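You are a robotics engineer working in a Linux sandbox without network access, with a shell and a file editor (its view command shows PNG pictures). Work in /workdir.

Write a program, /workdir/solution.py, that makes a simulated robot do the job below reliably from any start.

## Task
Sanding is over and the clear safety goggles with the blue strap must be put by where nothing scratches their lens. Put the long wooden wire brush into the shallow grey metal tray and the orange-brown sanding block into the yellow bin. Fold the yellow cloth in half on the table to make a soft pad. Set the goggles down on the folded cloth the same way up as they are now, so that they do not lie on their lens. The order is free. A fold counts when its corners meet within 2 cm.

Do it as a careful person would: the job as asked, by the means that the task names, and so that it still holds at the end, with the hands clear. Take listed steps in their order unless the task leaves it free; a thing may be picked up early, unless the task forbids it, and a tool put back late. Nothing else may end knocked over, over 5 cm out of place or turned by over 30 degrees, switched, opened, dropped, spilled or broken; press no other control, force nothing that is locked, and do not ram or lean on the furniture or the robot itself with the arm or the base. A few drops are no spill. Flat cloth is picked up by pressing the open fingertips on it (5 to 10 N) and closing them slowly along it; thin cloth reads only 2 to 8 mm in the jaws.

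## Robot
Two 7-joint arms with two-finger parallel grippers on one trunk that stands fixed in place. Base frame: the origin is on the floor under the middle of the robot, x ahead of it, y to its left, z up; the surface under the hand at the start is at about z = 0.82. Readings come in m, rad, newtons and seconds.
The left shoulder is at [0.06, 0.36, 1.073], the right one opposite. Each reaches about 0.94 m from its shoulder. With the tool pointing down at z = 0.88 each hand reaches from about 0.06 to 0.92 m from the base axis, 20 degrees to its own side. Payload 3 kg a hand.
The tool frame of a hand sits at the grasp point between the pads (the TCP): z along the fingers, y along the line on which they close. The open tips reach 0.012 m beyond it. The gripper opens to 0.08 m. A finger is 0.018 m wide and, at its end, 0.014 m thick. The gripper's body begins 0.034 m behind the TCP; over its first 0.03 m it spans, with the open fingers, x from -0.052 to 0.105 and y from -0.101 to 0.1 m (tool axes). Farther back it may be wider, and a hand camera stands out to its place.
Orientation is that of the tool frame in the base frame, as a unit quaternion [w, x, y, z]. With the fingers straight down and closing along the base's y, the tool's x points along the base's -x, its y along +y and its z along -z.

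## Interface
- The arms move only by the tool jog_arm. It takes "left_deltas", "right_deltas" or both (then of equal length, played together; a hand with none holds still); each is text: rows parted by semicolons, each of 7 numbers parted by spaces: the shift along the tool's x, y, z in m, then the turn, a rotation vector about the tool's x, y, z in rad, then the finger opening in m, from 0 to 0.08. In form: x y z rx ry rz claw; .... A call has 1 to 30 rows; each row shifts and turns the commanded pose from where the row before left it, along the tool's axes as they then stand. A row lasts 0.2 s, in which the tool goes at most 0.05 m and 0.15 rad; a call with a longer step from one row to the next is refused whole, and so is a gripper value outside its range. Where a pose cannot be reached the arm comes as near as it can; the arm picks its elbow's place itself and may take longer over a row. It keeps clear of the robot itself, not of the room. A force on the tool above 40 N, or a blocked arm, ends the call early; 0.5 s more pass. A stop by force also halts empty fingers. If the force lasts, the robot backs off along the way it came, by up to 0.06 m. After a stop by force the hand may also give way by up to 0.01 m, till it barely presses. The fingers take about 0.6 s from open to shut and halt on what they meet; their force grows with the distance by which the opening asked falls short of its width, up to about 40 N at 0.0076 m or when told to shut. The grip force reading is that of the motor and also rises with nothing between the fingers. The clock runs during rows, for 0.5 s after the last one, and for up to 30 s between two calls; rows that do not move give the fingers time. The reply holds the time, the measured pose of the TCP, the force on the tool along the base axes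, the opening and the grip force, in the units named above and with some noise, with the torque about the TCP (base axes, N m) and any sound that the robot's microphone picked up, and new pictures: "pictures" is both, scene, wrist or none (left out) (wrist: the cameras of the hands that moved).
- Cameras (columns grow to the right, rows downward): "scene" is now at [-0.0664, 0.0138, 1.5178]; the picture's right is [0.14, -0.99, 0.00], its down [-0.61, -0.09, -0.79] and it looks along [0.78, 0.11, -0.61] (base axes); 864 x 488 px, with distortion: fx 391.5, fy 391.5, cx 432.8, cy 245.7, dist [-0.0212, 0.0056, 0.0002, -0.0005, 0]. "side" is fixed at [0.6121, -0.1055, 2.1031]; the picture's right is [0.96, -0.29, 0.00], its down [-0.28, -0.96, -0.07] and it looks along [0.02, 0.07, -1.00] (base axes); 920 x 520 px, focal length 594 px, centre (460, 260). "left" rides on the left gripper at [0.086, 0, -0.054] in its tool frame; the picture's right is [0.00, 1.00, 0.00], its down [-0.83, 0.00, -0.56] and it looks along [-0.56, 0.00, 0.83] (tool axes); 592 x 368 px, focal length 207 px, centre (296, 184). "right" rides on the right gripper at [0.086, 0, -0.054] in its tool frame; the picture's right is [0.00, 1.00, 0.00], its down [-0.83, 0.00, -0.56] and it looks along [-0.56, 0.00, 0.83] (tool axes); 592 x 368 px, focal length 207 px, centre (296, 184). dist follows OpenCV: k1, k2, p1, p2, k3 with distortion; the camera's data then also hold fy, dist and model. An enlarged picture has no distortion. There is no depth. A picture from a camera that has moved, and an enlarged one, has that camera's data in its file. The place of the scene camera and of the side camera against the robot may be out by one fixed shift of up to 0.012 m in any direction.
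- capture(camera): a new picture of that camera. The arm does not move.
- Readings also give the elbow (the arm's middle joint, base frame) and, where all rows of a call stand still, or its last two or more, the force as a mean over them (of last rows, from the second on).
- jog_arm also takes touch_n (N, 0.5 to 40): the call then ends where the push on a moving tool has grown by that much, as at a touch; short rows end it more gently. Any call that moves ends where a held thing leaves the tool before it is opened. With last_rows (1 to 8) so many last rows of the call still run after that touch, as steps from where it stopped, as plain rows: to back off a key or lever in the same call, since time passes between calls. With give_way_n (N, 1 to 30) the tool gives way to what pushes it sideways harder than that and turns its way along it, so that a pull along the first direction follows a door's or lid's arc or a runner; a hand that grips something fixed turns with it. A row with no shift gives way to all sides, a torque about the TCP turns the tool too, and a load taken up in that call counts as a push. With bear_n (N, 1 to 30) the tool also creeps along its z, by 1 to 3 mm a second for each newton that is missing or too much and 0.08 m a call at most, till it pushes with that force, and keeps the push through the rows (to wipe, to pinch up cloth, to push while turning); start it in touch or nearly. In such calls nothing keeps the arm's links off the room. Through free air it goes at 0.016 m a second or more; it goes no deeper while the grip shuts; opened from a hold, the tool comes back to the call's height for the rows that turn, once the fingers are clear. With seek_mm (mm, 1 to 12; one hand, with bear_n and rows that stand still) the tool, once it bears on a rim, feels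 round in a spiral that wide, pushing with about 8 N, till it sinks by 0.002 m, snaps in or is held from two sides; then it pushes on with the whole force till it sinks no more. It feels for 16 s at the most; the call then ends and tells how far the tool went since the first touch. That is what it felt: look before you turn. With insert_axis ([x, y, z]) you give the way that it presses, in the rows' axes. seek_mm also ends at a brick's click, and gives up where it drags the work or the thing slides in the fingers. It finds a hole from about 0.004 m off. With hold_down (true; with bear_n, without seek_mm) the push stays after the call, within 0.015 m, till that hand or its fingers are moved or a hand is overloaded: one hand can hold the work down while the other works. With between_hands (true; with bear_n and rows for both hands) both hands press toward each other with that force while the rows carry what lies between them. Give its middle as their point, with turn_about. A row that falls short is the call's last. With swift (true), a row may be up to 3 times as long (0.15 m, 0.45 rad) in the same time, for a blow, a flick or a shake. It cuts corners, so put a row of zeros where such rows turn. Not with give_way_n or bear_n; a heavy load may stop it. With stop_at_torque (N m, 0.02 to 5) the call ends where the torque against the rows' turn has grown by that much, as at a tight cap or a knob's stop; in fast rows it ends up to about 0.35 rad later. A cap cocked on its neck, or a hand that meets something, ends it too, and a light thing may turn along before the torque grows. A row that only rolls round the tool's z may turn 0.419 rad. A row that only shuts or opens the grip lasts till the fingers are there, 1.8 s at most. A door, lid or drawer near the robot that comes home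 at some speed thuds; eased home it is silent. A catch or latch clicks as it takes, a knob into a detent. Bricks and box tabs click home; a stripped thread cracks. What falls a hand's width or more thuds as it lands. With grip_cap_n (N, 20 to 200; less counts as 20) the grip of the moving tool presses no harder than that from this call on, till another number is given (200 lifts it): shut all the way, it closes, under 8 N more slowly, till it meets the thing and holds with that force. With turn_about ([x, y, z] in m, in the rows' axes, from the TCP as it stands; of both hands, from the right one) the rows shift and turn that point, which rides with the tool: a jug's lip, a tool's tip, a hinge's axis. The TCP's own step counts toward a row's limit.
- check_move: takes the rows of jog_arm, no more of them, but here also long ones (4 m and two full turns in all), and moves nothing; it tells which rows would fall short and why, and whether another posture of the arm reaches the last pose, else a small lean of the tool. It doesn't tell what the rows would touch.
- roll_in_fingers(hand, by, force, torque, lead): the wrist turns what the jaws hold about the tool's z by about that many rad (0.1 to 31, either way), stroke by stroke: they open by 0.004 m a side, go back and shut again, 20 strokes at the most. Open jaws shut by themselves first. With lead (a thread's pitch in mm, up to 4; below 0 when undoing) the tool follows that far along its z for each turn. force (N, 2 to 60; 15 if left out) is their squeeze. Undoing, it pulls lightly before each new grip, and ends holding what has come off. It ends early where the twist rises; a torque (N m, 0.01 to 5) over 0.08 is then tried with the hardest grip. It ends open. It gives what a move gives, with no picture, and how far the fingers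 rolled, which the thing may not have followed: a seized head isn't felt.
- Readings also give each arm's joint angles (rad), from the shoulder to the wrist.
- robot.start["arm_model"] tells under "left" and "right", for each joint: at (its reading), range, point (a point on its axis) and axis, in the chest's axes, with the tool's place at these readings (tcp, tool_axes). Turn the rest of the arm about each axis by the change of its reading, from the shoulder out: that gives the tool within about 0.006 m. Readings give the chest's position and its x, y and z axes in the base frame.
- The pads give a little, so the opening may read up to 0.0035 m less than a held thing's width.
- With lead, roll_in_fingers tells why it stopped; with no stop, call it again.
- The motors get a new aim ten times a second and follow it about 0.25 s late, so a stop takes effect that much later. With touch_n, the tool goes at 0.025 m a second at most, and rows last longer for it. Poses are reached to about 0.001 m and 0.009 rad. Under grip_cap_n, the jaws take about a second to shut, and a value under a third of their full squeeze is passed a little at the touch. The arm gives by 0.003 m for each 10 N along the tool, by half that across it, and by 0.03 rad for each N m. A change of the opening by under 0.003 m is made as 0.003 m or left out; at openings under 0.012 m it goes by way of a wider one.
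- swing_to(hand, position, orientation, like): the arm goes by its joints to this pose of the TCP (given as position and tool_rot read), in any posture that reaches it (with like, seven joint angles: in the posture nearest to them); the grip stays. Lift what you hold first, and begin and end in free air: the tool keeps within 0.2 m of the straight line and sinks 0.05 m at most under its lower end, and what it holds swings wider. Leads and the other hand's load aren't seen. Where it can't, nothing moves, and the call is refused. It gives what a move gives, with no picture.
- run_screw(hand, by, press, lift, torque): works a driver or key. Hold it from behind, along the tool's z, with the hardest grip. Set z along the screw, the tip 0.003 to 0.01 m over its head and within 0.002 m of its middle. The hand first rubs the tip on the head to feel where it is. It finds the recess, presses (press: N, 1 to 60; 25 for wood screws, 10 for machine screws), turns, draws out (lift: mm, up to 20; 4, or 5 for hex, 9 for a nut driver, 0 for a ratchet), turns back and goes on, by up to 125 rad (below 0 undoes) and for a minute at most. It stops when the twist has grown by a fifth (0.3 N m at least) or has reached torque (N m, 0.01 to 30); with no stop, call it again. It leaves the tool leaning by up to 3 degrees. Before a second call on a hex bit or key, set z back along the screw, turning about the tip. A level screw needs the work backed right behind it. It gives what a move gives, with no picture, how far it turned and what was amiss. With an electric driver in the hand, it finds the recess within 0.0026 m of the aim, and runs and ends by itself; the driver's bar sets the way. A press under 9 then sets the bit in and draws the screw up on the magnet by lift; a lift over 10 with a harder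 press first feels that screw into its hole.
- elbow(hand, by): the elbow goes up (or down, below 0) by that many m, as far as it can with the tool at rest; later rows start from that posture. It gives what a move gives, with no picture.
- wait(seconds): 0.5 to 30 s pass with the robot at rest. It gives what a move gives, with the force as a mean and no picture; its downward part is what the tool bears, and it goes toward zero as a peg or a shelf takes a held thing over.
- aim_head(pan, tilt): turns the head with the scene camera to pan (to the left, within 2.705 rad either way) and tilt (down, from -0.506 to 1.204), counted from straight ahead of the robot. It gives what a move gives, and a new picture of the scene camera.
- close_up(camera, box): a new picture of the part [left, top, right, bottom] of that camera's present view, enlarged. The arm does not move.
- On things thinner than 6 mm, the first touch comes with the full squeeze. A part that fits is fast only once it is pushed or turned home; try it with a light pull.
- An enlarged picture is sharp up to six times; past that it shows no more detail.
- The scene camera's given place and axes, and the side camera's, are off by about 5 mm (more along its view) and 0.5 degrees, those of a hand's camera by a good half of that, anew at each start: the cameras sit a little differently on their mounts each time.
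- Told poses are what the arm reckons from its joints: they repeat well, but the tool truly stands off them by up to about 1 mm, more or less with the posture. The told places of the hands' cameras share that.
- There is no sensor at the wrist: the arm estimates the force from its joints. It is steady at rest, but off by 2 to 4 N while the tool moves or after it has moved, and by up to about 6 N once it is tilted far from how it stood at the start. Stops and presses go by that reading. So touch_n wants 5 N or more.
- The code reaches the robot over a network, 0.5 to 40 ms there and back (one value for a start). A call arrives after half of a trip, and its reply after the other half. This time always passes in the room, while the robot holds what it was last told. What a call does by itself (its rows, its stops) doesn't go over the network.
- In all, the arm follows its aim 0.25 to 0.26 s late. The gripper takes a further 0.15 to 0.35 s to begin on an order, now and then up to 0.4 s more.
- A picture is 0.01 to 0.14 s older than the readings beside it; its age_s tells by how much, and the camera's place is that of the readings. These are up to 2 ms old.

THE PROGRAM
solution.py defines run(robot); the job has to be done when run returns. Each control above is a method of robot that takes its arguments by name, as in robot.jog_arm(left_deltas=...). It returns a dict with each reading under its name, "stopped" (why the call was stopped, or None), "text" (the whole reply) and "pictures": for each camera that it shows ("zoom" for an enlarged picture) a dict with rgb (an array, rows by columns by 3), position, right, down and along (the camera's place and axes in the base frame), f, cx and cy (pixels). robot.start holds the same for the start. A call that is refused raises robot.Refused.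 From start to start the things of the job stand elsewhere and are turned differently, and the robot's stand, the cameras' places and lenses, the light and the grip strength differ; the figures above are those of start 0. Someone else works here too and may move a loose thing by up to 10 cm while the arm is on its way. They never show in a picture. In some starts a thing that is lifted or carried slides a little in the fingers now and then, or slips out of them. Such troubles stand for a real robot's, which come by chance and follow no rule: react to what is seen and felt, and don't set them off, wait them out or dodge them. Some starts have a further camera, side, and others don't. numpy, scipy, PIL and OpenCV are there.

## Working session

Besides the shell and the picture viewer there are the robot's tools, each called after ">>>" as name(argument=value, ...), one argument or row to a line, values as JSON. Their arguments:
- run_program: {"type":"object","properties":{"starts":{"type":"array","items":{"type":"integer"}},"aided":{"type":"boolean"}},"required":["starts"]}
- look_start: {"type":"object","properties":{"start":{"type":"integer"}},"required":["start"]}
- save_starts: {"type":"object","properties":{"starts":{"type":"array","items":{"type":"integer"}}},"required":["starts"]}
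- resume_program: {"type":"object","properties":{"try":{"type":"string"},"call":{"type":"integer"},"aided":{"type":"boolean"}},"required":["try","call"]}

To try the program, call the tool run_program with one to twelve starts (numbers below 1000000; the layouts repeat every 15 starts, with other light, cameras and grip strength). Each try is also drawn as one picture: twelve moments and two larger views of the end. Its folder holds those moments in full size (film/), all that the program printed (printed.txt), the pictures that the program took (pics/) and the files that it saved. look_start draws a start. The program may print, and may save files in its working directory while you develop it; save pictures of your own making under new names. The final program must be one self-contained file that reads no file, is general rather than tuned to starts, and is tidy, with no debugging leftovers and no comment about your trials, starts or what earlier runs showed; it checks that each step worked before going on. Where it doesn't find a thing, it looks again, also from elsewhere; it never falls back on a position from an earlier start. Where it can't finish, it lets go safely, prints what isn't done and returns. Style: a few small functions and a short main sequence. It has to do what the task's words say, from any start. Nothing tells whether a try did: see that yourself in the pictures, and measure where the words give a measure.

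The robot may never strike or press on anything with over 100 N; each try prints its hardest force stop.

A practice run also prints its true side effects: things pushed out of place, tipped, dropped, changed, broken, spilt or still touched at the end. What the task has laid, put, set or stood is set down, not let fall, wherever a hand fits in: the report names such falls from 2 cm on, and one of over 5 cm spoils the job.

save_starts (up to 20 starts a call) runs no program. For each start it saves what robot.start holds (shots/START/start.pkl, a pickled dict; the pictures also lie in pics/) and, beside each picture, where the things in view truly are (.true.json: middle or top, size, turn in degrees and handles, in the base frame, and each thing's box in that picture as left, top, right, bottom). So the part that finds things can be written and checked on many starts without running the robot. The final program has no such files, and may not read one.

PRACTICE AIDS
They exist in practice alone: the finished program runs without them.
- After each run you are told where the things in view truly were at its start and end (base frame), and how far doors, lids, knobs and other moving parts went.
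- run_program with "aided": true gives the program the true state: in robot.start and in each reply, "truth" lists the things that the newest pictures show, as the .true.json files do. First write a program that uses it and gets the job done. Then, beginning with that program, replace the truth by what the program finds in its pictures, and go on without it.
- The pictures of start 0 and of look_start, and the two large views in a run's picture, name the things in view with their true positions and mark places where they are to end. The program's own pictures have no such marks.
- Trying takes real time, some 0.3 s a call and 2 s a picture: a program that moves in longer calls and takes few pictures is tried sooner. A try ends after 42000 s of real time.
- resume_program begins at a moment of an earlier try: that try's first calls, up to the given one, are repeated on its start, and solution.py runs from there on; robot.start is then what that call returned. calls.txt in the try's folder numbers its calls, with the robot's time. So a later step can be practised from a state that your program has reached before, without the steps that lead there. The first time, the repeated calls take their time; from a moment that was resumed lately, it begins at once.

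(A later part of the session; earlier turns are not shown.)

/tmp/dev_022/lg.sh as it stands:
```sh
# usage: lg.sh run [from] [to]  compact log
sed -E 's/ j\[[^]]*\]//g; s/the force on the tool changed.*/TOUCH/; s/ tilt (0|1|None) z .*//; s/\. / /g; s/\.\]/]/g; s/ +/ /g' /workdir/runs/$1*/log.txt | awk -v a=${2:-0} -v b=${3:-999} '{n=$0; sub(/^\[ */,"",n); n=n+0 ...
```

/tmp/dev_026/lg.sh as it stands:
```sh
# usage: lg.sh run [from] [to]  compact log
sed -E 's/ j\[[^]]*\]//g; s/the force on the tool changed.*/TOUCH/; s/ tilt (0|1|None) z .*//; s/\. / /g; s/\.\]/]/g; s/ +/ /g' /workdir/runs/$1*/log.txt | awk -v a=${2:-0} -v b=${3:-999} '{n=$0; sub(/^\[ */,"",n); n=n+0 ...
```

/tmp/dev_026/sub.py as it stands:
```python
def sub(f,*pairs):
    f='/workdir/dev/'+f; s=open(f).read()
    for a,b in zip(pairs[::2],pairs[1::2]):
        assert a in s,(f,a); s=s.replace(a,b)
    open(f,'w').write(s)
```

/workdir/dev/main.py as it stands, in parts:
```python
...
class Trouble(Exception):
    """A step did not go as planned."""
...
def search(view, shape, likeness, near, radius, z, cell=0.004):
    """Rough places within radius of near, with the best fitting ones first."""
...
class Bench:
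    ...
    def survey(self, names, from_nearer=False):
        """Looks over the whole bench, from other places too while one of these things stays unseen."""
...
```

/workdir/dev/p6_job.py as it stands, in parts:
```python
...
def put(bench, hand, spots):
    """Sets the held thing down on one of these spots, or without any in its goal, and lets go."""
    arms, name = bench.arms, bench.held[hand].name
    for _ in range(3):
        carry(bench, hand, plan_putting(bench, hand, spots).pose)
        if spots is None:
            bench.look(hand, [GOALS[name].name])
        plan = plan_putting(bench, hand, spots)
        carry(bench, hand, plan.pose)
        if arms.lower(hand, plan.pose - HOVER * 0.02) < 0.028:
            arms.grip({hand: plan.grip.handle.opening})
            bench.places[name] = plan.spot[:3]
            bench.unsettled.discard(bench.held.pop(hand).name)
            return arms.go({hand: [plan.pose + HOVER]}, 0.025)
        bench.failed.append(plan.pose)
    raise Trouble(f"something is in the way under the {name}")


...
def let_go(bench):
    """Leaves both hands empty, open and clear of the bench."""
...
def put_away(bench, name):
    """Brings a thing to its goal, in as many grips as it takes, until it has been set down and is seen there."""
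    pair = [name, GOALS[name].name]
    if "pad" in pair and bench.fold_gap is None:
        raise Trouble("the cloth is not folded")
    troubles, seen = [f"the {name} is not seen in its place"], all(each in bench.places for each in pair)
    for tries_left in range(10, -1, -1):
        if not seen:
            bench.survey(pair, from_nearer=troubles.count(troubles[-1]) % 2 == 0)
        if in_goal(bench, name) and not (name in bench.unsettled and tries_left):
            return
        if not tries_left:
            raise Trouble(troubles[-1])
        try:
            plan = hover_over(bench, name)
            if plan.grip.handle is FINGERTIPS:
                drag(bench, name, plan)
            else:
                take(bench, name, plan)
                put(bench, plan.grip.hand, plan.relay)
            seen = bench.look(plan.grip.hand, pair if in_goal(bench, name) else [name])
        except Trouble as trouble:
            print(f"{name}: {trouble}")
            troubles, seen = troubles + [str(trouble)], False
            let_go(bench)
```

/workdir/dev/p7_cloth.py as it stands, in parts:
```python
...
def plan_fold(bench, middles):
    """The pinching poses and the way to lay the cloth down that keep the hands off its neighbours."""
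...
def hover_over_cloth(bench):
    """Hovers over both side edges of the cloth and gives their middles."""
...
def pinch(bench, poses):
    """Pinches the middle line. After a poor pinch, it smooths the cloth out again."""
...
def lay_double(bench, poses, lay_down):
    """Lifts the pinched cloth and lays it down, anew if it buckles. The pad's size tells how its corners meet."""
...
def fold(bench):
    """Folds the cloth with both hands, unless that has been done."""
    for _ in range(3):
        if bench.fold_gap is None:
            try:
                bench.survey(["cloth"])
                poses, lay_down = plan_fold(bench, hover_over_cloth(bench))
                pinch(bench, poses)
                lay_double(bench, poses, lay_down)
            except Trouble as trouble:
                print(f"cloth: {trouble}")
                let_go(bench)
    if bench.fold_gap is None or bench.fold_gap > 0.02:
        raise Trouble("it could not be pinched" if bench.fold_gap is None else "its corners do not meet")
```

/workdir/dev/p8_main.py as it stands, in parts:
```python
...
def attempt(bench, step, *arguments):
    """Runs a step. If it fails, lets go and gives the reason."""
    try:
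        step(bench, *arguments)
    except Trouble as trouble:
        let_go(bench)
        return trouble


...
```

View /tmp/m69.png

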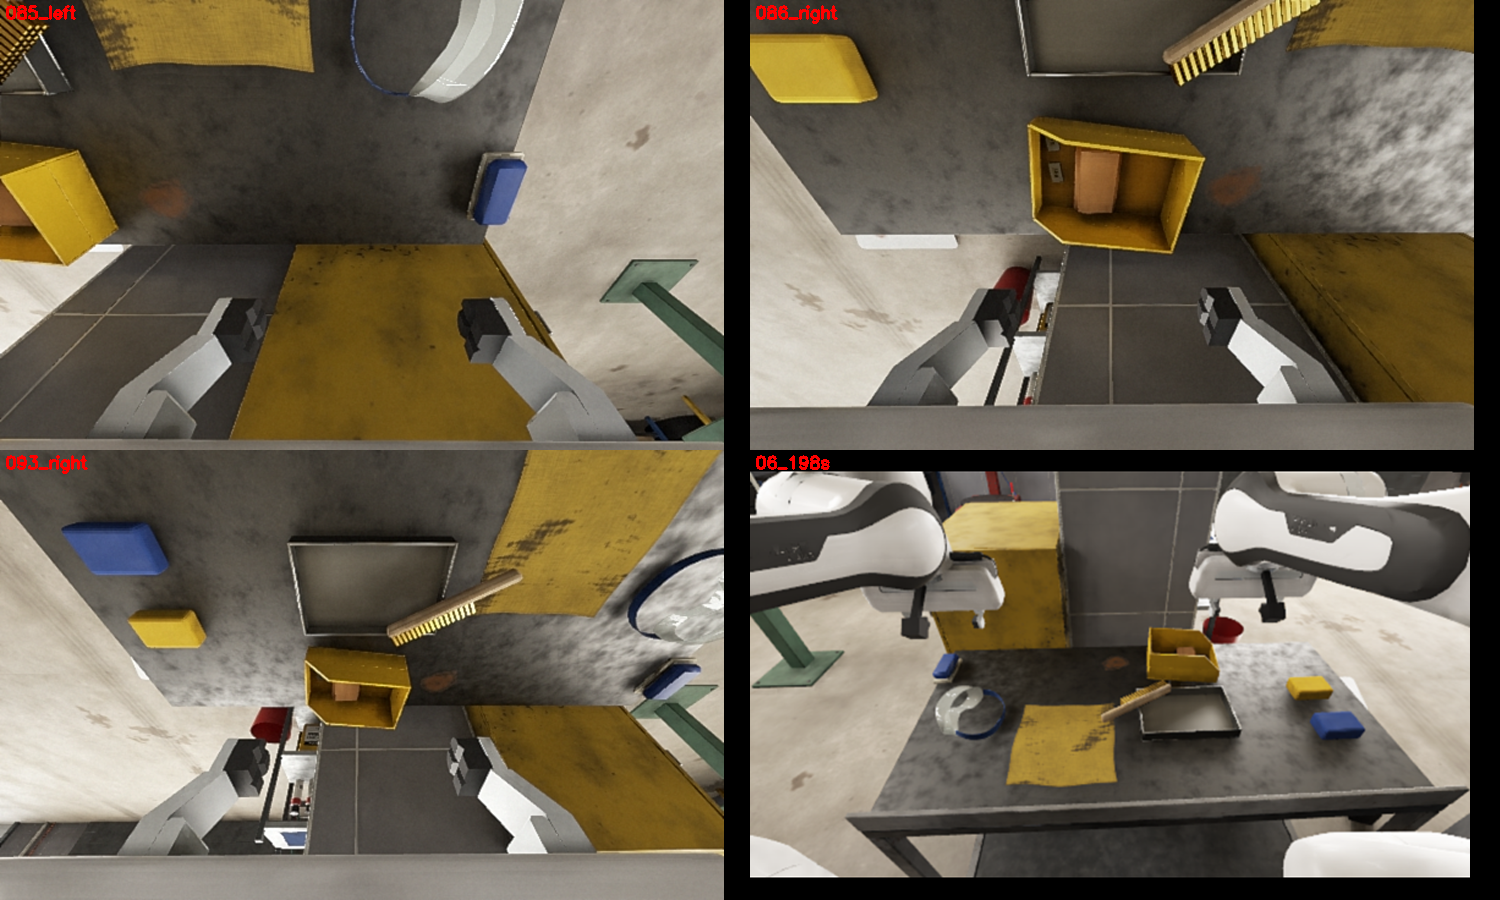

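```bash
cd /workdir; sh dev/lg.sh 032_start69 130 178 | cut -c1-190 | grep -v "fit \(block\|BLOCK\|goggles\|bin\|cloth\)"; cat dev/p4_plan.py
```

```text
[130 315.5] lx7 572 -170 982 ypr -90 0 0 w13.8 F[-2, -2, -1] 
[131 321.1] lx25 572 -169 867 ypr -90 -0 -0 w13.8 F[-1, 1, -1] {'touch_n': 8} 
[132 323.8] lx11 571 -169 849 ypr -90 0 -0 w13.8 F[0, -1, 0] {'touch_n': 5} 
[133 325.5] lx2 571 -169 848 ypr -90 0 -0 w79.7 F[-1, -1, -1] 
[134 327.4] lx7 572 -168 980 ypr -90 0 -0 w79.7 F[0, 0, 1] 
[134 327.4] put done ['left']
[135 327.4] view left
[135 327.4] fit brush 0.43 [ 583 -218] -87 err [-11 8] 1 tilt 84 z [0.821, 0.886]
[135 327.4] fit BRUSH0 0.78 [ 581 -229] -89 err [-13 -3] -1 tilt 84 z [0.821, 0.886]
[135 327.4] fit tray 0.68 [ 572 -246] -90 err [1 4] 0
[135 327.4] plan_taking cost 0.8 right s0 581 -229 845 ypr 91 0 -8 r0.423 0.3s
[136 334.2] lx22 437 561 1197 ypr -34 -0 -0 w79.7 F[0, -1, 0] 
[137 337.5] rx13 582 -229 976 ypr 91 -0 -8 w59.8 F[-1, 0, 1] 
[138 337.5] view right
[138 337.5] fit brush 0.49 [ 590 -204] -89 err [-4 22] -1 tilt 84 z [0.821, 0.886]
[138 337.5] fit BRUSH0 0.88 [ 586 -197] -88 err [-8 29] -0 tilt 84 z [0.821, 0.886]
[138 337.5] plan_taking cost 1.7 right s-27 585 -170 845 ypr 92 -15 0 r0.458 0.3s
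[139 341.3] rx4 586 -170 975 ypr 91 -15 0 w59.8 F[0, 0, 1] 
[140 341.3] view right
[140 341.3] fit brush 0.45 [ 588 -203] -88 err [-6 23] -0 tilt 84 z [0.821, 0.886]
[140 341.3] fit BRUSH0 0.78 [ 584 -195] -87 err [-10 31] 1 tilt 84 z [0.821, 0.886]
[141 344.1] rx2 582 -169 975 ypr 93 -15 -0 w79.8 F[0, 0, 1] 
[142 349.4] rx24 583 -168 864 ypr 93 -15 0 w79.8 F[0, 0, 2] {'touch_n': 8} 
[143 352.2] rx11 583 -168 844 ypr 93 -15 0 w79.8 F[-1, 0, 1] {'touch_n': 5} 
[144 353.9] rx2 583 -168 844 ypr 93 -15 0 w14.1 F[-1, 0, 1] {'grip_cap_n': 200} 
[144 353.9] take done ['brush']
[144 353.9] plan_putting cost 0.4 right s-27 582 -222 848 ypr 66 -15 0 r0.423 0.0s
[145 355.9] rx7 582 -222 922 ypr 66 -15 -0 w14.1 F[-1, -1, 0] 
[146 355.9] view right HELD brush at [ 57 -13 24] yaw 0 tilt 90
[147 355.9] view left HELD brush at [ 57 -13 24] yaw 0 tilt 90
[147 355.9] fit tray 0.36 [ 570 -188] -90 err [-0 66] 0
[147 355.9] plan_putting cost 0.4 right s-27 582 -222 848 ypr 66 -15 0 r0.423 0.0s
[148 359.9] rx5 582 -222 921 ypr 66 -15 0 w14.1 F[-1, 0, 1] 
[149 363.1] ** MOVED plug tray [0.57, -0.255, 0.837] -> [0.568, -0.267, 0.837] 90.0 0
[149 363.1] rx13 582 -222 866 ypr 66 -15 -0 w13.8 F[-2, 0, 0] {'touch_n': 8} 
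[150 366.0] rx11 583 -222 848 ypr 66 -15 0 w13.8 F[-1, -1, 0] {'touch_n': 5} stopped in row 11 (right hand): TOUCH
[151 367.7] rx2 583 -222 848 ypr 66 -15 0 w79.5 F[-1, -1, 0] 
[152 369.6] rx7 582 -222 979 ypr 66 -15 -0 w79.5 F[-2, 0, 0] 
[152 369.6] put done ['right']
[153 369.6] view right
[153 369.6] fit brush 0.39 [ 561 -291] -115 err [-9 -8] -1 tilt 86 z [0.822, 0.853]
[153 369.6] fit BRUSH0 0.64 [ 560 -280] -115 err [-10 3] -1 tilt 86 z [0.822, 0.853]
[154 369.6] view left
[154 369.6] fit tray 0.43 [ 568 -250] -90 err [-0 17] 0
[155 375.6] lx12 439 240 1220 ypr -0 -10 -0 w79.7 F[0, -1, -1] | rx12 460 -271 1220 ypr -0 -10 0 w79.5 F[0, 0, 0] 
[156 375.6] view left
[157 375.6] view right
[157 375.6] fit brush 0.46 [ 549 -270] -116 err [-21 13] -2 tilt 86 z [0.822, 0.853]
[157 375.6] fit brush 0.46 [ 553 -282] -116 err [-17 2] -2 tilt 86 z [0.822, 0.853]
[157 375.6] fit BRUSH0 0.64 [ 558 -279] -114 err [-12 4] -0 tilt 86 z [0.822, 0.853]
[157 375.6] fit BRUSH0 0.78 [ 560 -280] -113 err [-10 3] 1 tilt 86 z [0.822, 0.853]
[157 375.6] fit tray 0.61 [ 568 -260] -90 err [-0 7] 0
[157 375.6] fit tray 0.58 [ 566 -270] -90 err [-2 -4] 0
[157 375.6] plan_taking cost 0.4 right s0 560 -280 845 ypr 67 0 0 r0.418 0.3s
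[158 383.9] lx10 441 560 1201 ypr -35 0 0 w79.7 F[0, 0, 0] 
[159 386.6] rx11 559 -281 974 ypr 67 -0 0 w79.5 F[0, 0, 1] 
[160 386.6] view right
[160 386.6] fit brush 0.42 [ 553 -294] -113 err [-17 -11] 1 tilt 86 z [0.822, 0.853]
[160 386.6] fit BRUSH0 0.85 [ 560 -284] -114 err [-10 -1] 0 tilt 86 z [0.822, 0.853]
[161 390.1] rx2 560 -284 975 ypr 66 0 -0 w79.5 F[0, 1, 1] 
[162 395.4] rx24 560 -284 865 ypr 66 0 0 w79.5 F[0, -1, -1] {'touch_n': 8} 
[163 398.3] rx12 560 -284 845 ypr 66 0 0 w79.5 F[0, -1, -1] {'touch_n': 5} 
[164 399.8] rx2 560 -284 845 ypr 66 -0 0 w37.8 F[0, -2, 0] {'grip_cap_n': 200} 
[164 399.8] take done ['brush']
[164 399.8] plan_putting cost 0.4 right s0 568 -260 849 ypr 66 0 0 r0.430 0.0s
[165 401.2] rx4 568 -261 904 ypr 66 -0 -0 w37.9 F[0, 0, -2] 
[166 401.2] view right HELD brush at [-4 -1 7] yaw 0 tilt 90
[167 401.2] view left HELD brush at [-4 -1 8] yaw 0 tilt 90
[167 401.2] fit tray 0.37 [ 568 -202] -90 err [-0 65] 0
[167 401.2] plan_putting cost 0.4 right s0 568 -260 849 ypr 66 0 0 r0.430 0.0s
[168 405.2] rx5 568 -260 902 ypr 66 0 0 w37.9 F[0, 0, -2] 
[169 407.5] rx9 567 -261 866 ypr 66 -0 -0 w37.9 F[0, -1, 0] {'touch_n': 8} 
[170 410.2] rx11 567 -262 847 ypr 66 -0 -0 w37.9 F[0, 0, 0] {'touch_n': 5} 
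[171 411.5] rx2 568 -261 847 ypr 66 0 -0 w80.0 F[0, 0, 0] 
[172 413.4] rx7 568 -260 979 ypr 66 -0 0 w80.0 F[-2, 1, 0] 
[172 413.4] put done ['right']
[173 413.4] view right
[173 413.4] fit brush 0.38 [ 558 -274] -111 err [-14 -15] 3 tilt 85 z [0.822, 0.853]
[173 413.4] fit BRUSH0 0.79 [ 560 -264] -113 err [-12 -6] 1 tilt 85 z [0.822, 0.853]
[174 413.4] view left
[174 413.4] fit tray 0.40 [ 569 -251] -90 err [ 1 16] 0
[175 419.4] lx13 441 240 1220 ypr 0 -10 0 w79.7 F[0, 0, -2] | rx13 459 -270 1221 ypr -0 -10 -0 w80.0 F[0, 0, 1] 
[176 419.4] view left
[177 419.4] view right
[177 419.4] fit brush 0.42 [ 551 -254] -113 err [-21 6] 1 tilt 85 z [0.822, 0.853]
[177 419.4] fit brush 0.41 [ 553 -256] -113 err [-19 3] 1 tilt 85 z [0.822, 0.853]
[177 419.4] fit BRUSH0 0.62 [ 557 -262] -114 err [-15 -3] 0 tilt 85 z [0.822, 0.853]
[177 419.4] fit BRUSH0 0.71 [ 560 -260] -112 err [-12 -1] 2 tilt 85 z [0.822, 0.853]
[177 419.4] fit tray 0.57 [ 568 -260] -90 err [-0 7] 0
[177 419.4] fit tray 0.56 [ 566 -270] -90 err [-2 -3] 0
[177 419.4] put_away done ['brush']
[178 419.4] view left

# ---------------------------------------------------------------- choosing grips and spots

MAP_CORNER, MAP_SIZE, MAP_CELL = np.array([0.2, -1.0]), (550, 900), 0.002
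CLEARANCES, CLEARANCE_COSTS = (0.014, 0.008, 0.004), np.array([[0], [1], [3]])  # room left round the hand

# Where a thing is gripped (across, height), the top of the gripped faces, how far along it the grip may lie,
# the jaws' opening, the widths that it may read, the squeeze, and how far the hand may pitch and roll.
Handle = namedtuple("Handle", "across height top along opening widths squeeze pitches rolls")
HANDLES = {
    "brush": Handle(0, 0.025, 0.038, np.linspace(-0.08, 0.08, 7), OPEN, (0.01, 0.043), 200,
                    (-15, 0, 12, 24, 36, 48), (8, 16, 24)),
    "block": Handle(0, 0.023, 0.031, np.linspace(-0.036, 0.036, 7), OPEN, (0.028, 0.073), 200,
                    (-12, 0, 10, 20, 30, 40, 50), (5, 10, 15, 20)),
    "goggles": Handle(-0.057, 0.066, 0.076, (0,), 0.07, (0.015, 0.055), 20, (0, 15, 30), (8,)),
}
EDGE_HANDLE = HANDLES["block"]._replace(height=0.054, top=0.066, opening=0.058, widths=(0.028, 0.045))
FINGERTIPS = Handle(0, 0.037, 0.035, (-0.008, 0), 0.012, (0, 0), 200, (-35, -25, 0, 25, 35, 45, 55), (15, 30))

# Where a thing goes: into or onto what, that one's inner half size and floor height, the thing's feet,
# how far over the edge they may seem to be, and the spots there to choose from.
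Goal = namedtuple("Goal", "name half_size floor feet slack spots")
GOALS = {
    "brush": Goal("tray", (0.127, 0.082), 0.004, slab(0.115, 0.014, 0, 0), 0.003,
                  combos((0,), (-0.03, 0, 0.03), np.radians((-24, -12, 0, 12, 24, 156, 168, 180, 192, 204)))),
    "block": Goal("bin", (0.072, 0.107), 0.004, slab(0.056, 0.034, 0, 0), 0.03,
                  np.r_[combos((-0.005, 0, 0.005), np.arange(-0.06, 0.01, 0.012), (0, np.pi)),
                        combos((0,), (-0.03, 0.03), (np.pi / 2, -np.pi / 2))]),
    "goggles": Goal("pad", (0.0625, 0.13), 0.004, np.array([(-0.04, -0.045, 0), (0.04, -0.045, 0), (0, 0.075, 0)]),
                    0.003, combos((0,), (0,), (0, np.pi))),
}

Grip = namedtuple("Grip", "hand handle flip along pitch")
Plan = namedtuple("Plan", "cost grip pose spot relay", defaults=[None])  # relay: spots to put it by on, for a new grip


def map_cells(points):
    cells = np.clip(((points[..., :2] - MAP_CORNER) / MAP_CELL + 0.5).astype(int), 0, np.array(MAP_SIZE) - 1)
    return cells[..., 1], cells[..., 0]


def height_map(parts):
    heights = np.zeros(MAP_SIZE[::-1], np.float32)
    for part in sorted(parts, key=lambda part: part[:, 2].max()):
        fill(heights, (part[:, :2] - MAP_CORNER) / MAP_CELL, part[:, 2].max())
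    return heights


def margin(name, place, goal_place):
    """How far inside its goal's edges a thing's feet are."""
    feet = turned(placed(GOALS[name].feet, place) - [*goal_place[:2], 0], -goal_place[2])
    return np.min(GOALS[name].half_size - np.abs(feet[:, :2]))


def goal_spots(name, goal_place):
    """Rows of (x, y, yaw, floor height, cost)."""
    goal = GOALS[name]
    places = [np.r_[placed([*spot[:2], 0], goal_place)[:2], goal_place[2] + spot[2]] for spot in goal.spots]
    margins = np.array([margin(name, place, goal_place) for place in places])
    return np.c_[places, [goal.floor] * len(places), np.maximum(0.018 - margins, 0) / 0.005][margins > 0.007]


def as_spots(places, room, hand):
    """Spots on the bench, which cost more where they are far from this hand's shoulder or have little room."""
    reach = np.linalg.norm(places[:, :2] - shoulder(hand)[:2], axis=1)
    return np.c_[places, 0 * room, np.maximum(reach - 0.74, 0) / 0.025 + np.maximum(0.035 - room, 0) / 0.01]


def cheapest_spots(spots, count):
    return spots[np.argsort(spots[:, 4])[:count]]


def fingertips(poses):
    """From the TCP to where the nearly shut fingers touch a level top."""
    tips = np.vstack(fingers(FINGERTIPS.opening)) @ axes_of(poses).transpose(0, 2, 1)
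    lowest = tips[..., 2:] < tips[..., 2:].min(1, keepdims=True) + 0.001
    return np.sum(tips * lowest, 1) / lowest.sum(1)


def hand_poses(grip, spots):
    """The hand's poses, at each roll, for a thing at these spots, with what each costs by itself."""
    handle = grip.handle
    rolls = np.radians(np.r_[0, handle.rolls, np.negative(handle.rolls)])
    spots, roll = np.repeat(spots, len(rolls), 0), np.tile(rolls, len(spots))
    x, y, yaw, floor, cost = spots.T
    poses = np.c_[x + grip.along * np.cos(yaw) - handle.across * np.sin(yaw),
                  y + grip.along * np.sin(yaw) + handle.across * np.cos(yaw),
                  TABLE + floor + handle.height, yaw + grip.flip, roll, np.full(len(x), grip.pitch)]
    if handle is FINGERTIPS:
        poses[:, :3] -= fingertips(poses)
    reach = np.maximum(stretch(grip.hand, poses), stretch(grip.hand, poses + HOVER))
    wound = abs(twist(grip.hand, poses))
    cost = cost + (roll / 0.22) ** 2 + np.maximum(reach - 0.69, 0) / 0.015 + np.maximum(wound - 2, 0)
    usable = (reach < 0.714) & (wound < 2.55)
    return poses[usable], cost[usable], spots[usable]


def rises(hand, poses, points, maps):
    """How far each pose has to be raised for these points of the tool and the wrist to clear each height map."""
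    points = poses[:, None, :3] + points @ axes_of(poses).transpose(0, 2, 1)
    points = np.hstack([points, wrist(hand, poses)[:, None] + WRIST])
    cells = map_cells(points)
    return np.maximum([(heights[cells] - points[..., 2]).max(1, initial=0) for heights in maps], 0)


def best_pose(grip, spots, clearing, failed, taking):
    """The cheapest way for this grip to take a thing from a spot, or to set it down at one of several."""
    handle = grip.handle
    poses, cost, spots = hand_poses(grip, spots)
    if not len(poses):
        return Plan(np.inf, grip, None, None)
    for pose in failed:
        cost = cost + 4 * (np.abs(wrapped(poses - pose)[:, [0, 1, 3, 4, 5]] * [15, 15, 1, 1, 1]).max(1) < 0.15)
    rise = clearing(grip.hand, poses)
    higher_tip = handle.height - 0.012 + handle.widths[1] / 2 * np.abs(np.sin(poses[:, 4]))
    most_rise = handle.top - 0.003 - higher_tip if taking else 0.042
    cost = np.where(rise <= most_rise, cost + CLEARANCE_COSTS + rise / 0.004, np.inf)
    level, best = np.unravel_index(np.argmin(cost), cost.shape)
    return Plan(cost[level, best], grip, poses[best] + [0, 0, rise[level, best], 0, 0, 0], spots[best])


def grips_of(handle):
    return [Grip(hand, handle, flip, along, np.radians(pitch))
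            for hand, flip, along, pitch in itertools.product(HANDS, (0, np.pi), handle.along, handle.pitches)]


def awkwardness(grip):
    """A long thing that is gripped far off its middle may pivot in the jaws."""
    return (grip.along / 0.06) ** 2 + max(abs(grip.along) - 0.036, 0) / 0.01 + (grip.pitch / 0.6) ** 2
```

```bash
cd /workdir/dev; cp -r /workdir/dev /tmp/dev_032; cat > /tmp/e1.py <<'EOF'
from sub import sub
sub('p7_cloth.py', '''    for _ in range(3):
        if bench.fold_gap is None:
            try:
                bench.survey(["cloth"])
                poses, lay_down = plan_fold(bench, hover_over_cloth(bench))
                pinch(bench, poses)
                lay_double(bench, poses, lay_down)
            except Trouble as trouble:
                print(f"cloth: {trouble}")
                let_go(bench)
    if bench.fold_gap is None or bench.fold_gap > 0.02:
        raise Trouble("it could not be pinched" if bench.fold_gap is None else "its corners do not meet")
''', '''    if bench.fold_gap is None:
        bench.survey(["cloth"])
        poses, lay_down = plan_fold(bench, hover_over_cloth(bench))
        pinch(bench, poses)
        lay_double(bench, poses, lay_down)
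    if bench.fold_gap > 0.02:
        raise Trouble("the cloth's corners do not meet")
''')
sub('p8_main.py', '''    """Runs a step. If it fails, lets go and gives the reason."""
    try:
        step(bench, *arguments)
    except Trouble as trouble:
        let_go(bench)
        return trouble
''', '''    """Runs a step up to three times, letting go after each failure. Gives the reason if it never worked."""
    for _ in range(3):
        try:
            return step(bench, *arguments)
        except Trouble as trouble:
            reason = str(trouble)
            print(f"{step.__name__}: {reason}")
            let_go(bench)
    return reason
''')
sub('p6_job.py', 'for tries_left in range(10, -1, -1):', 'for tries_left in range(7, -1, -1):')
EOF
python3 /tmp/e1.py 2>&1 || (cp /tmp/e1.py ./_e1.py; python3 _e1.py; rm _e1.py); cd /workdir; cat dev/p3_move.py; cat dev/p8_main.py; tail -12 dev/p7_cloth.py; cat dev/build.sh
```

```text
Traceback (most recent call last):
  File "/tmp/e1.py", line 1, in <module>
    from sub import sub
ModuleNotFoundError: No module named 'sub'


# ---------------------------------------------------------------- moving

DOWN = np.diag([-1.0, 1.0, -1.0])
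HOVER = np.array([0, 0, 0.13, 0, 0, 0])


def prism(section, half_width):
    return np.array([(x, y, z) for x, z in section for y in (-half_width, half_width)])


BODY = combos((-0.021, 0.021), (-0.101, 0.101), (-0.11, -0.034))
NECK = slab(0.055, 0.055, -0.3, -0.11)
WRIST = np.vstack([turned([(0.09 * np.sin(arc), 0, -0.06 * np.cos(arc)) for arc in np.arange(-1.4, 1.5, 0.1)], yaw)
                   for yaw in np.radians((0, 45, 90, 135))])  # its underside, round its middle
FITTINGS = [combos((-0.052, -0.031), (-0.016, 0.016), (-0.08, -0.043)),
            prism([(0.075, -0.061), (0.094, -0.049), (0.091, -0.085), (0.11, -0.072)], 0.014),
            prism([(0.028, -0.087), (0.08, -0.067), (0.028, -0.097), (0.08, -0.077)], 0.006)]


def fingers(opening):
    section = [(0, 0.012), (0.014, 0.012), (0, -0.034), (0.028, -0.034)]
    return [np.array([(x, side * (opening / 2 + y), z) for y, z in section for x in (-0.009, 0.009)])
            for side in (-1, 1)]


def edge_points(boxes, spacing=0.009):
    edges = [(box[i], box[i | bit]) for box in boxes for i in range(8) for bit in (1, 2, 4) if not i & bit]
    points = np.vstack([np.linspace(a, b, int(np.linalg.norm(a - b) / spacing) + 2) for a, b in edges])
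    return np.unique(points.round(4), axis=0)


def hand_points(opening):
    return edge_points([BODY] + FITTINGS + fingers(opening))


def swept_points(opening):
    """The hand's points, with those that its fingertips pass as they shut or open."""
    return np.r_[hand_points(opening), combos((-0.009, 0.009), np.arange(-opening / 2, opening / 2, 0.008), (0.012,))]


def box_points(shape):
    """Points along the edges of the box round a thing, from the bench up."""
    points = np.vstack(shape.solid)
    return edge_points([combos(*np.c_[points.min(0) * [1, 1, 0], points.max(0)])], 0.02)


def axes_of(poses):
    """Tool axes. At yaw 0 the camera is on the robot's side; pitch raises the camera."""
    return Rotation.from_euler("ZXY", poses[..., 3:]).as_matrix() @ DOWN


def shoulder(hand):
    return np.array([0.06, 0.36 * SIDE[hand], 1.073])


def twist(hand, poses):
    """How far the last joint is from the middle of its range."""
    out = poses[..., :2] - shoulder(hand)[:2]
    return wrapped(poses[..., 3] - np.arctan2(out[..., 1], out[..., 0]) + SIDE[hand] * np.pi / 4)


def unwound(hand, pose):
    out = pose[:2] - shoulder(hand)[:2]
    return np.r_[pose[:3], np.arctan2(out[1], out[0]) - SIDE[hand] * np.pi / 4 + twist(hand, pose), pose[4:]]


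def wrist(hand, poses):
    """The middle of the wrist, which lies beside the tool's axis, toward the shoulder."""
    fingers_way = axes_of(poses)[..., 2]
    behind = poses[..., :3] - 0.207 * fingers_way
    aside = np.cross(fingers_way, np.cross(shoulder(hand) - behind, fingers_way))
    return behind + 0.088 * aside / np.linalg.norm(aside, axis=-1, keepdims=True)


def stretch(hand, poses):
    """Distance from the shoulder to the wrist, which a straight arm makes 0.719."""
    return np.linalg.norm(wrist(hand, poses) - shoulder(hand), axis=-1)


def route(hand, start, goal, reach=0.68):
    """The poses on the way to a goal. Far moves and wide turns are made within this reach, off the back wall."""
    def drawn_in(pose):
        out = pose[:2] - shoulder(hand)[:2]
        return np.r_[shoulder(hand)[:2] + out * min(1, reach / np.linalg.norm(out)), pose[2:]]

    middle = [start, goal] if close(start, goal, 0.15, 0.5) else [drawn_in(start), drawn_in(goal)]
    return np.array([unwound(hand, pose) for pose in (start, *middle, goal)])


def spaced(ways, step):
    """The ways, cut alike into rows that are no longer than step."""
    legs = np.abs([np.diff(way, axis=0) for way in ways])
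    counts = np.ceil(np.maximum(np.linalg.norm(legs[..., :3], axis=-1) / step, legs[..., 3:].sum(-1) / 0.14).max(0))
    return [np.vstack([way[:1]] + [np.linspace(a, b, int(count) + 1)[1:] for a, b, count in zip(way, way[1:], counts)])
            for way in ways]


def as_text(rows):
    return "; ".join(" ".join(f"{value:.5f}" for value in row) for row in rows)


class Arms:
    """Both arms' latest readings, and their moves."""

    def __init__(self, robot):
        self.robot, self.state = robot, robot.start
        self.claw = dict.fromkeys(HANDS, OPEN)

    def pose(self, hand):
        w, x, y, z = self.state[hand + "_tool_rot"]
        turn = Rotation.from_quat([x, y, z, w]) * Rotation.from_matrix(DOWN)
        return unwound(hand, np.r_[self.state[hand + "_position"], turn.as_euler("ZXY")])

    def width(self, hand):
        return self.state[hand + "_grip_width"]

    def jog(self, rows, **options):
        """Plays each hand's rows. Gives the reason if they were stopped."""
        for first in range(0, len(next(iter(rows.values()))), 30):
            texts = {hand + "_deltas": as_text(rows[hand][first:first + 30]) for hand in rows}
            try:
                self.state = self.robot.jog_arm(**texts, **options)
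            except self.robot.Refused as refusal:
                raise Trouble(refusal)
            if "left the tool" in str(self.state["stopped"]):
                raise Trouble("it slipped out of the jaws")
            if self.state["stopped"]:
                return self.state["stopped"]

    def move(self, paths, step=0.04, **options):
        """Takes each hand through its poses in straight lines. Gives the reason if that was stopped."""
        ways = [np.array([self.pose(hand)] + [unwound(hand, pose) for pose in path]) for hand, path in paths.items()]
        rows = {}
        for hand, way in zip(paths, spaced(ways, step)):
            poses = np.r_[way, way[-1:]]
            axes = Rotation.from_matrix(axes_of(poses))
            back = axes[:-1].inv()
            shifts, turns = back.apply(np.diff(poses[:, :3], axis=0)), (back * axes[1:]).as_rotvec()
            rows[hand] = np.c_[shifts, turns, [self.claw[hand]] * len(shifts)]
        return self.jog(rows, **options)

    def go(self, paths, step=0.04):
        """A move through free air, which has to arrive."""
        for _ in range(2):
            stopped = self.move(paths, step)
            if stopped:
                raise Trouble(stopped)
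            if all(close(self.pose(hand), path[-1], 0.005, 0.06) for hand, path in paths.items()):
                return
            paths = {hand: path[-1:] for hand, path in paths.items()}
        raise Trouble("an arm did not get to its pose")

    def travel(self, goals):
        """Goes to poses above the bench, straight up first."""
        paths = {}
        for hand, goal in goals.items():
            start, goal = self.pose(hand), np.array(goal, float)
            if not close(start, goal, 0.005, 0.03):
                start[2] = max(start[2], min(goal[2], TABLE + 0.16))
                paths[hand] = route(hand, start, goal)
        if paths:
            self.go(paths)

    def relax(self):
        """Swings an arm back to its first posture, at the same pose, if its elbow has wandered off."""
        for hand in HANDS:
            if abs(self.state[hand + "_joint angles"][2]) > 0.7:
                with contextlib.suppress(self.robot.Refused):
                    self.state = self.robot.swing_to(hand=hand, position=self.state[hand + "_position"],
                                                     orientation=self.state[hand + "_tool_rot"],
                                                     like=self.robot.start[hand + "_joint angles"])

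    def lower(self, hand, pose):
        """Goes down to a pose, slowly at the end, or until a touch is felt twice. Gives how far above it that was."""
        self.move({hand: [pose + HOVER * 0.15]}, 0.005, touch_n=8)
        for touch in (5, 8):
            if self.pose(hand)[2] > pose[2] + 0.006:
                self.move({hand: [pose]}, 0.002, touch_n=touch)
        return self.pose(hand)[2] - pose[2]

    def grip(self, openings, **options):
        self.claw.update(openings)
        self.jog({hand: [[0] * 6 + [opening]] * 2 for hand, opening in openings.items()}, **options)



# ---------------------------------------------------------------- the job

def attempt(bench, step, *arguments):
    """Runs a step up to three times, letting go after each failure. Gives the reason if it never worked."""
    for _ in range(3):
        try:
            return step(bench, *arguments)
        except Trouble as trouble:
            reason = str(trouble)
            print(f"{step.__name__}: {reason}")
            let_go(bench)
    return reason


def run(robot):
    bench = Bench(robot)
    attempt(bench, Bench.survey, ["cloth", "bin", "tray", "block", "brush", "goggles"])
    for _ in range(2):  # the second round only redoes what is not seen to be done
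        troubles = {"block into the bin": attempt(bench, put_away, "block"),
                    "brush into the tray": attempt(bench, put_away, "brush"),
                    "folding the cloth": attempt(bench, fold),
                    "goggles onto the cloth": attempt(bench, put_away, "goggles")}
        attempt(bench, Bench.survey, [])
    undone = [f"{step} ({trouble})" for step, trouble in troubles.items() if trouble]
    print("Not done: " + "; ".join(undone) if undone else "All done.")
    del bench.places["cloth"]


def fold(bench):
    """Folds the cloth with both hands, unless that has been done."""
    if bench.fold_gap is None:
        bench.survey(["cloth"])
        poses, lay_down = plan_fold(bench, hover_over_cloth(bench))
        pinch(bench, poses)
        lay_double(bench, poses, lay_down)
    if bench.fold_gap > 0.02:
        raise Trouble("the cloth's corners do not meet")
cd /workdir/dev && cat p1_*.py p2_*.py p3_*.py p4_*.py p5_*.py p6_*.py p7_*.py p8_*.py > main.py
if [ "$1" = dev ]; then cat main.py devlog.py > ../solution.py; fi
if [ "$1" = final ]; then cp main.py ../solution.py; fi
```

```bash
cd /workdir; sh dev/build.sh final; cmp solution.py dev/main.py && echo same; awk 'length>120' solution.py | wc -l; python3 -m pyflakes solution.py 2>&1 | head; python3 - <<'EOF'
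import re,ast,collections
s=open('/workdir/solution.py').read()
print('triple blank', '\n\n\n\n' in s, 'lines', s.count('\n'))
t=ast.parse(s)
names=[n.name for n in ast.walk(t) if isinstance(n,(ast.FunctionDef,ast.ClassDef))]
for n in t.body:
    if isinstance(n,ast.Assign):
        for x in ast.walk(n.targets[0]):
            if isinstance(x,ast.Name): names.append(x.id)
print([n for n in names if len(re.findall(r'\b'+n+r'\b',s))<2])
print([l for l in s.splitlines() if re.search(r'truth|open\(|import os|pickle|trial|start \d',l)])
EOF
cp solution.py /tmp/solution_033.py; rm -rf /tmp/dev_033; cp -r dev /tmp/dev_033
```

```text
same
0
python3.13: No module named pyflakes
triple blank False lines 1116
['run']
[]
```

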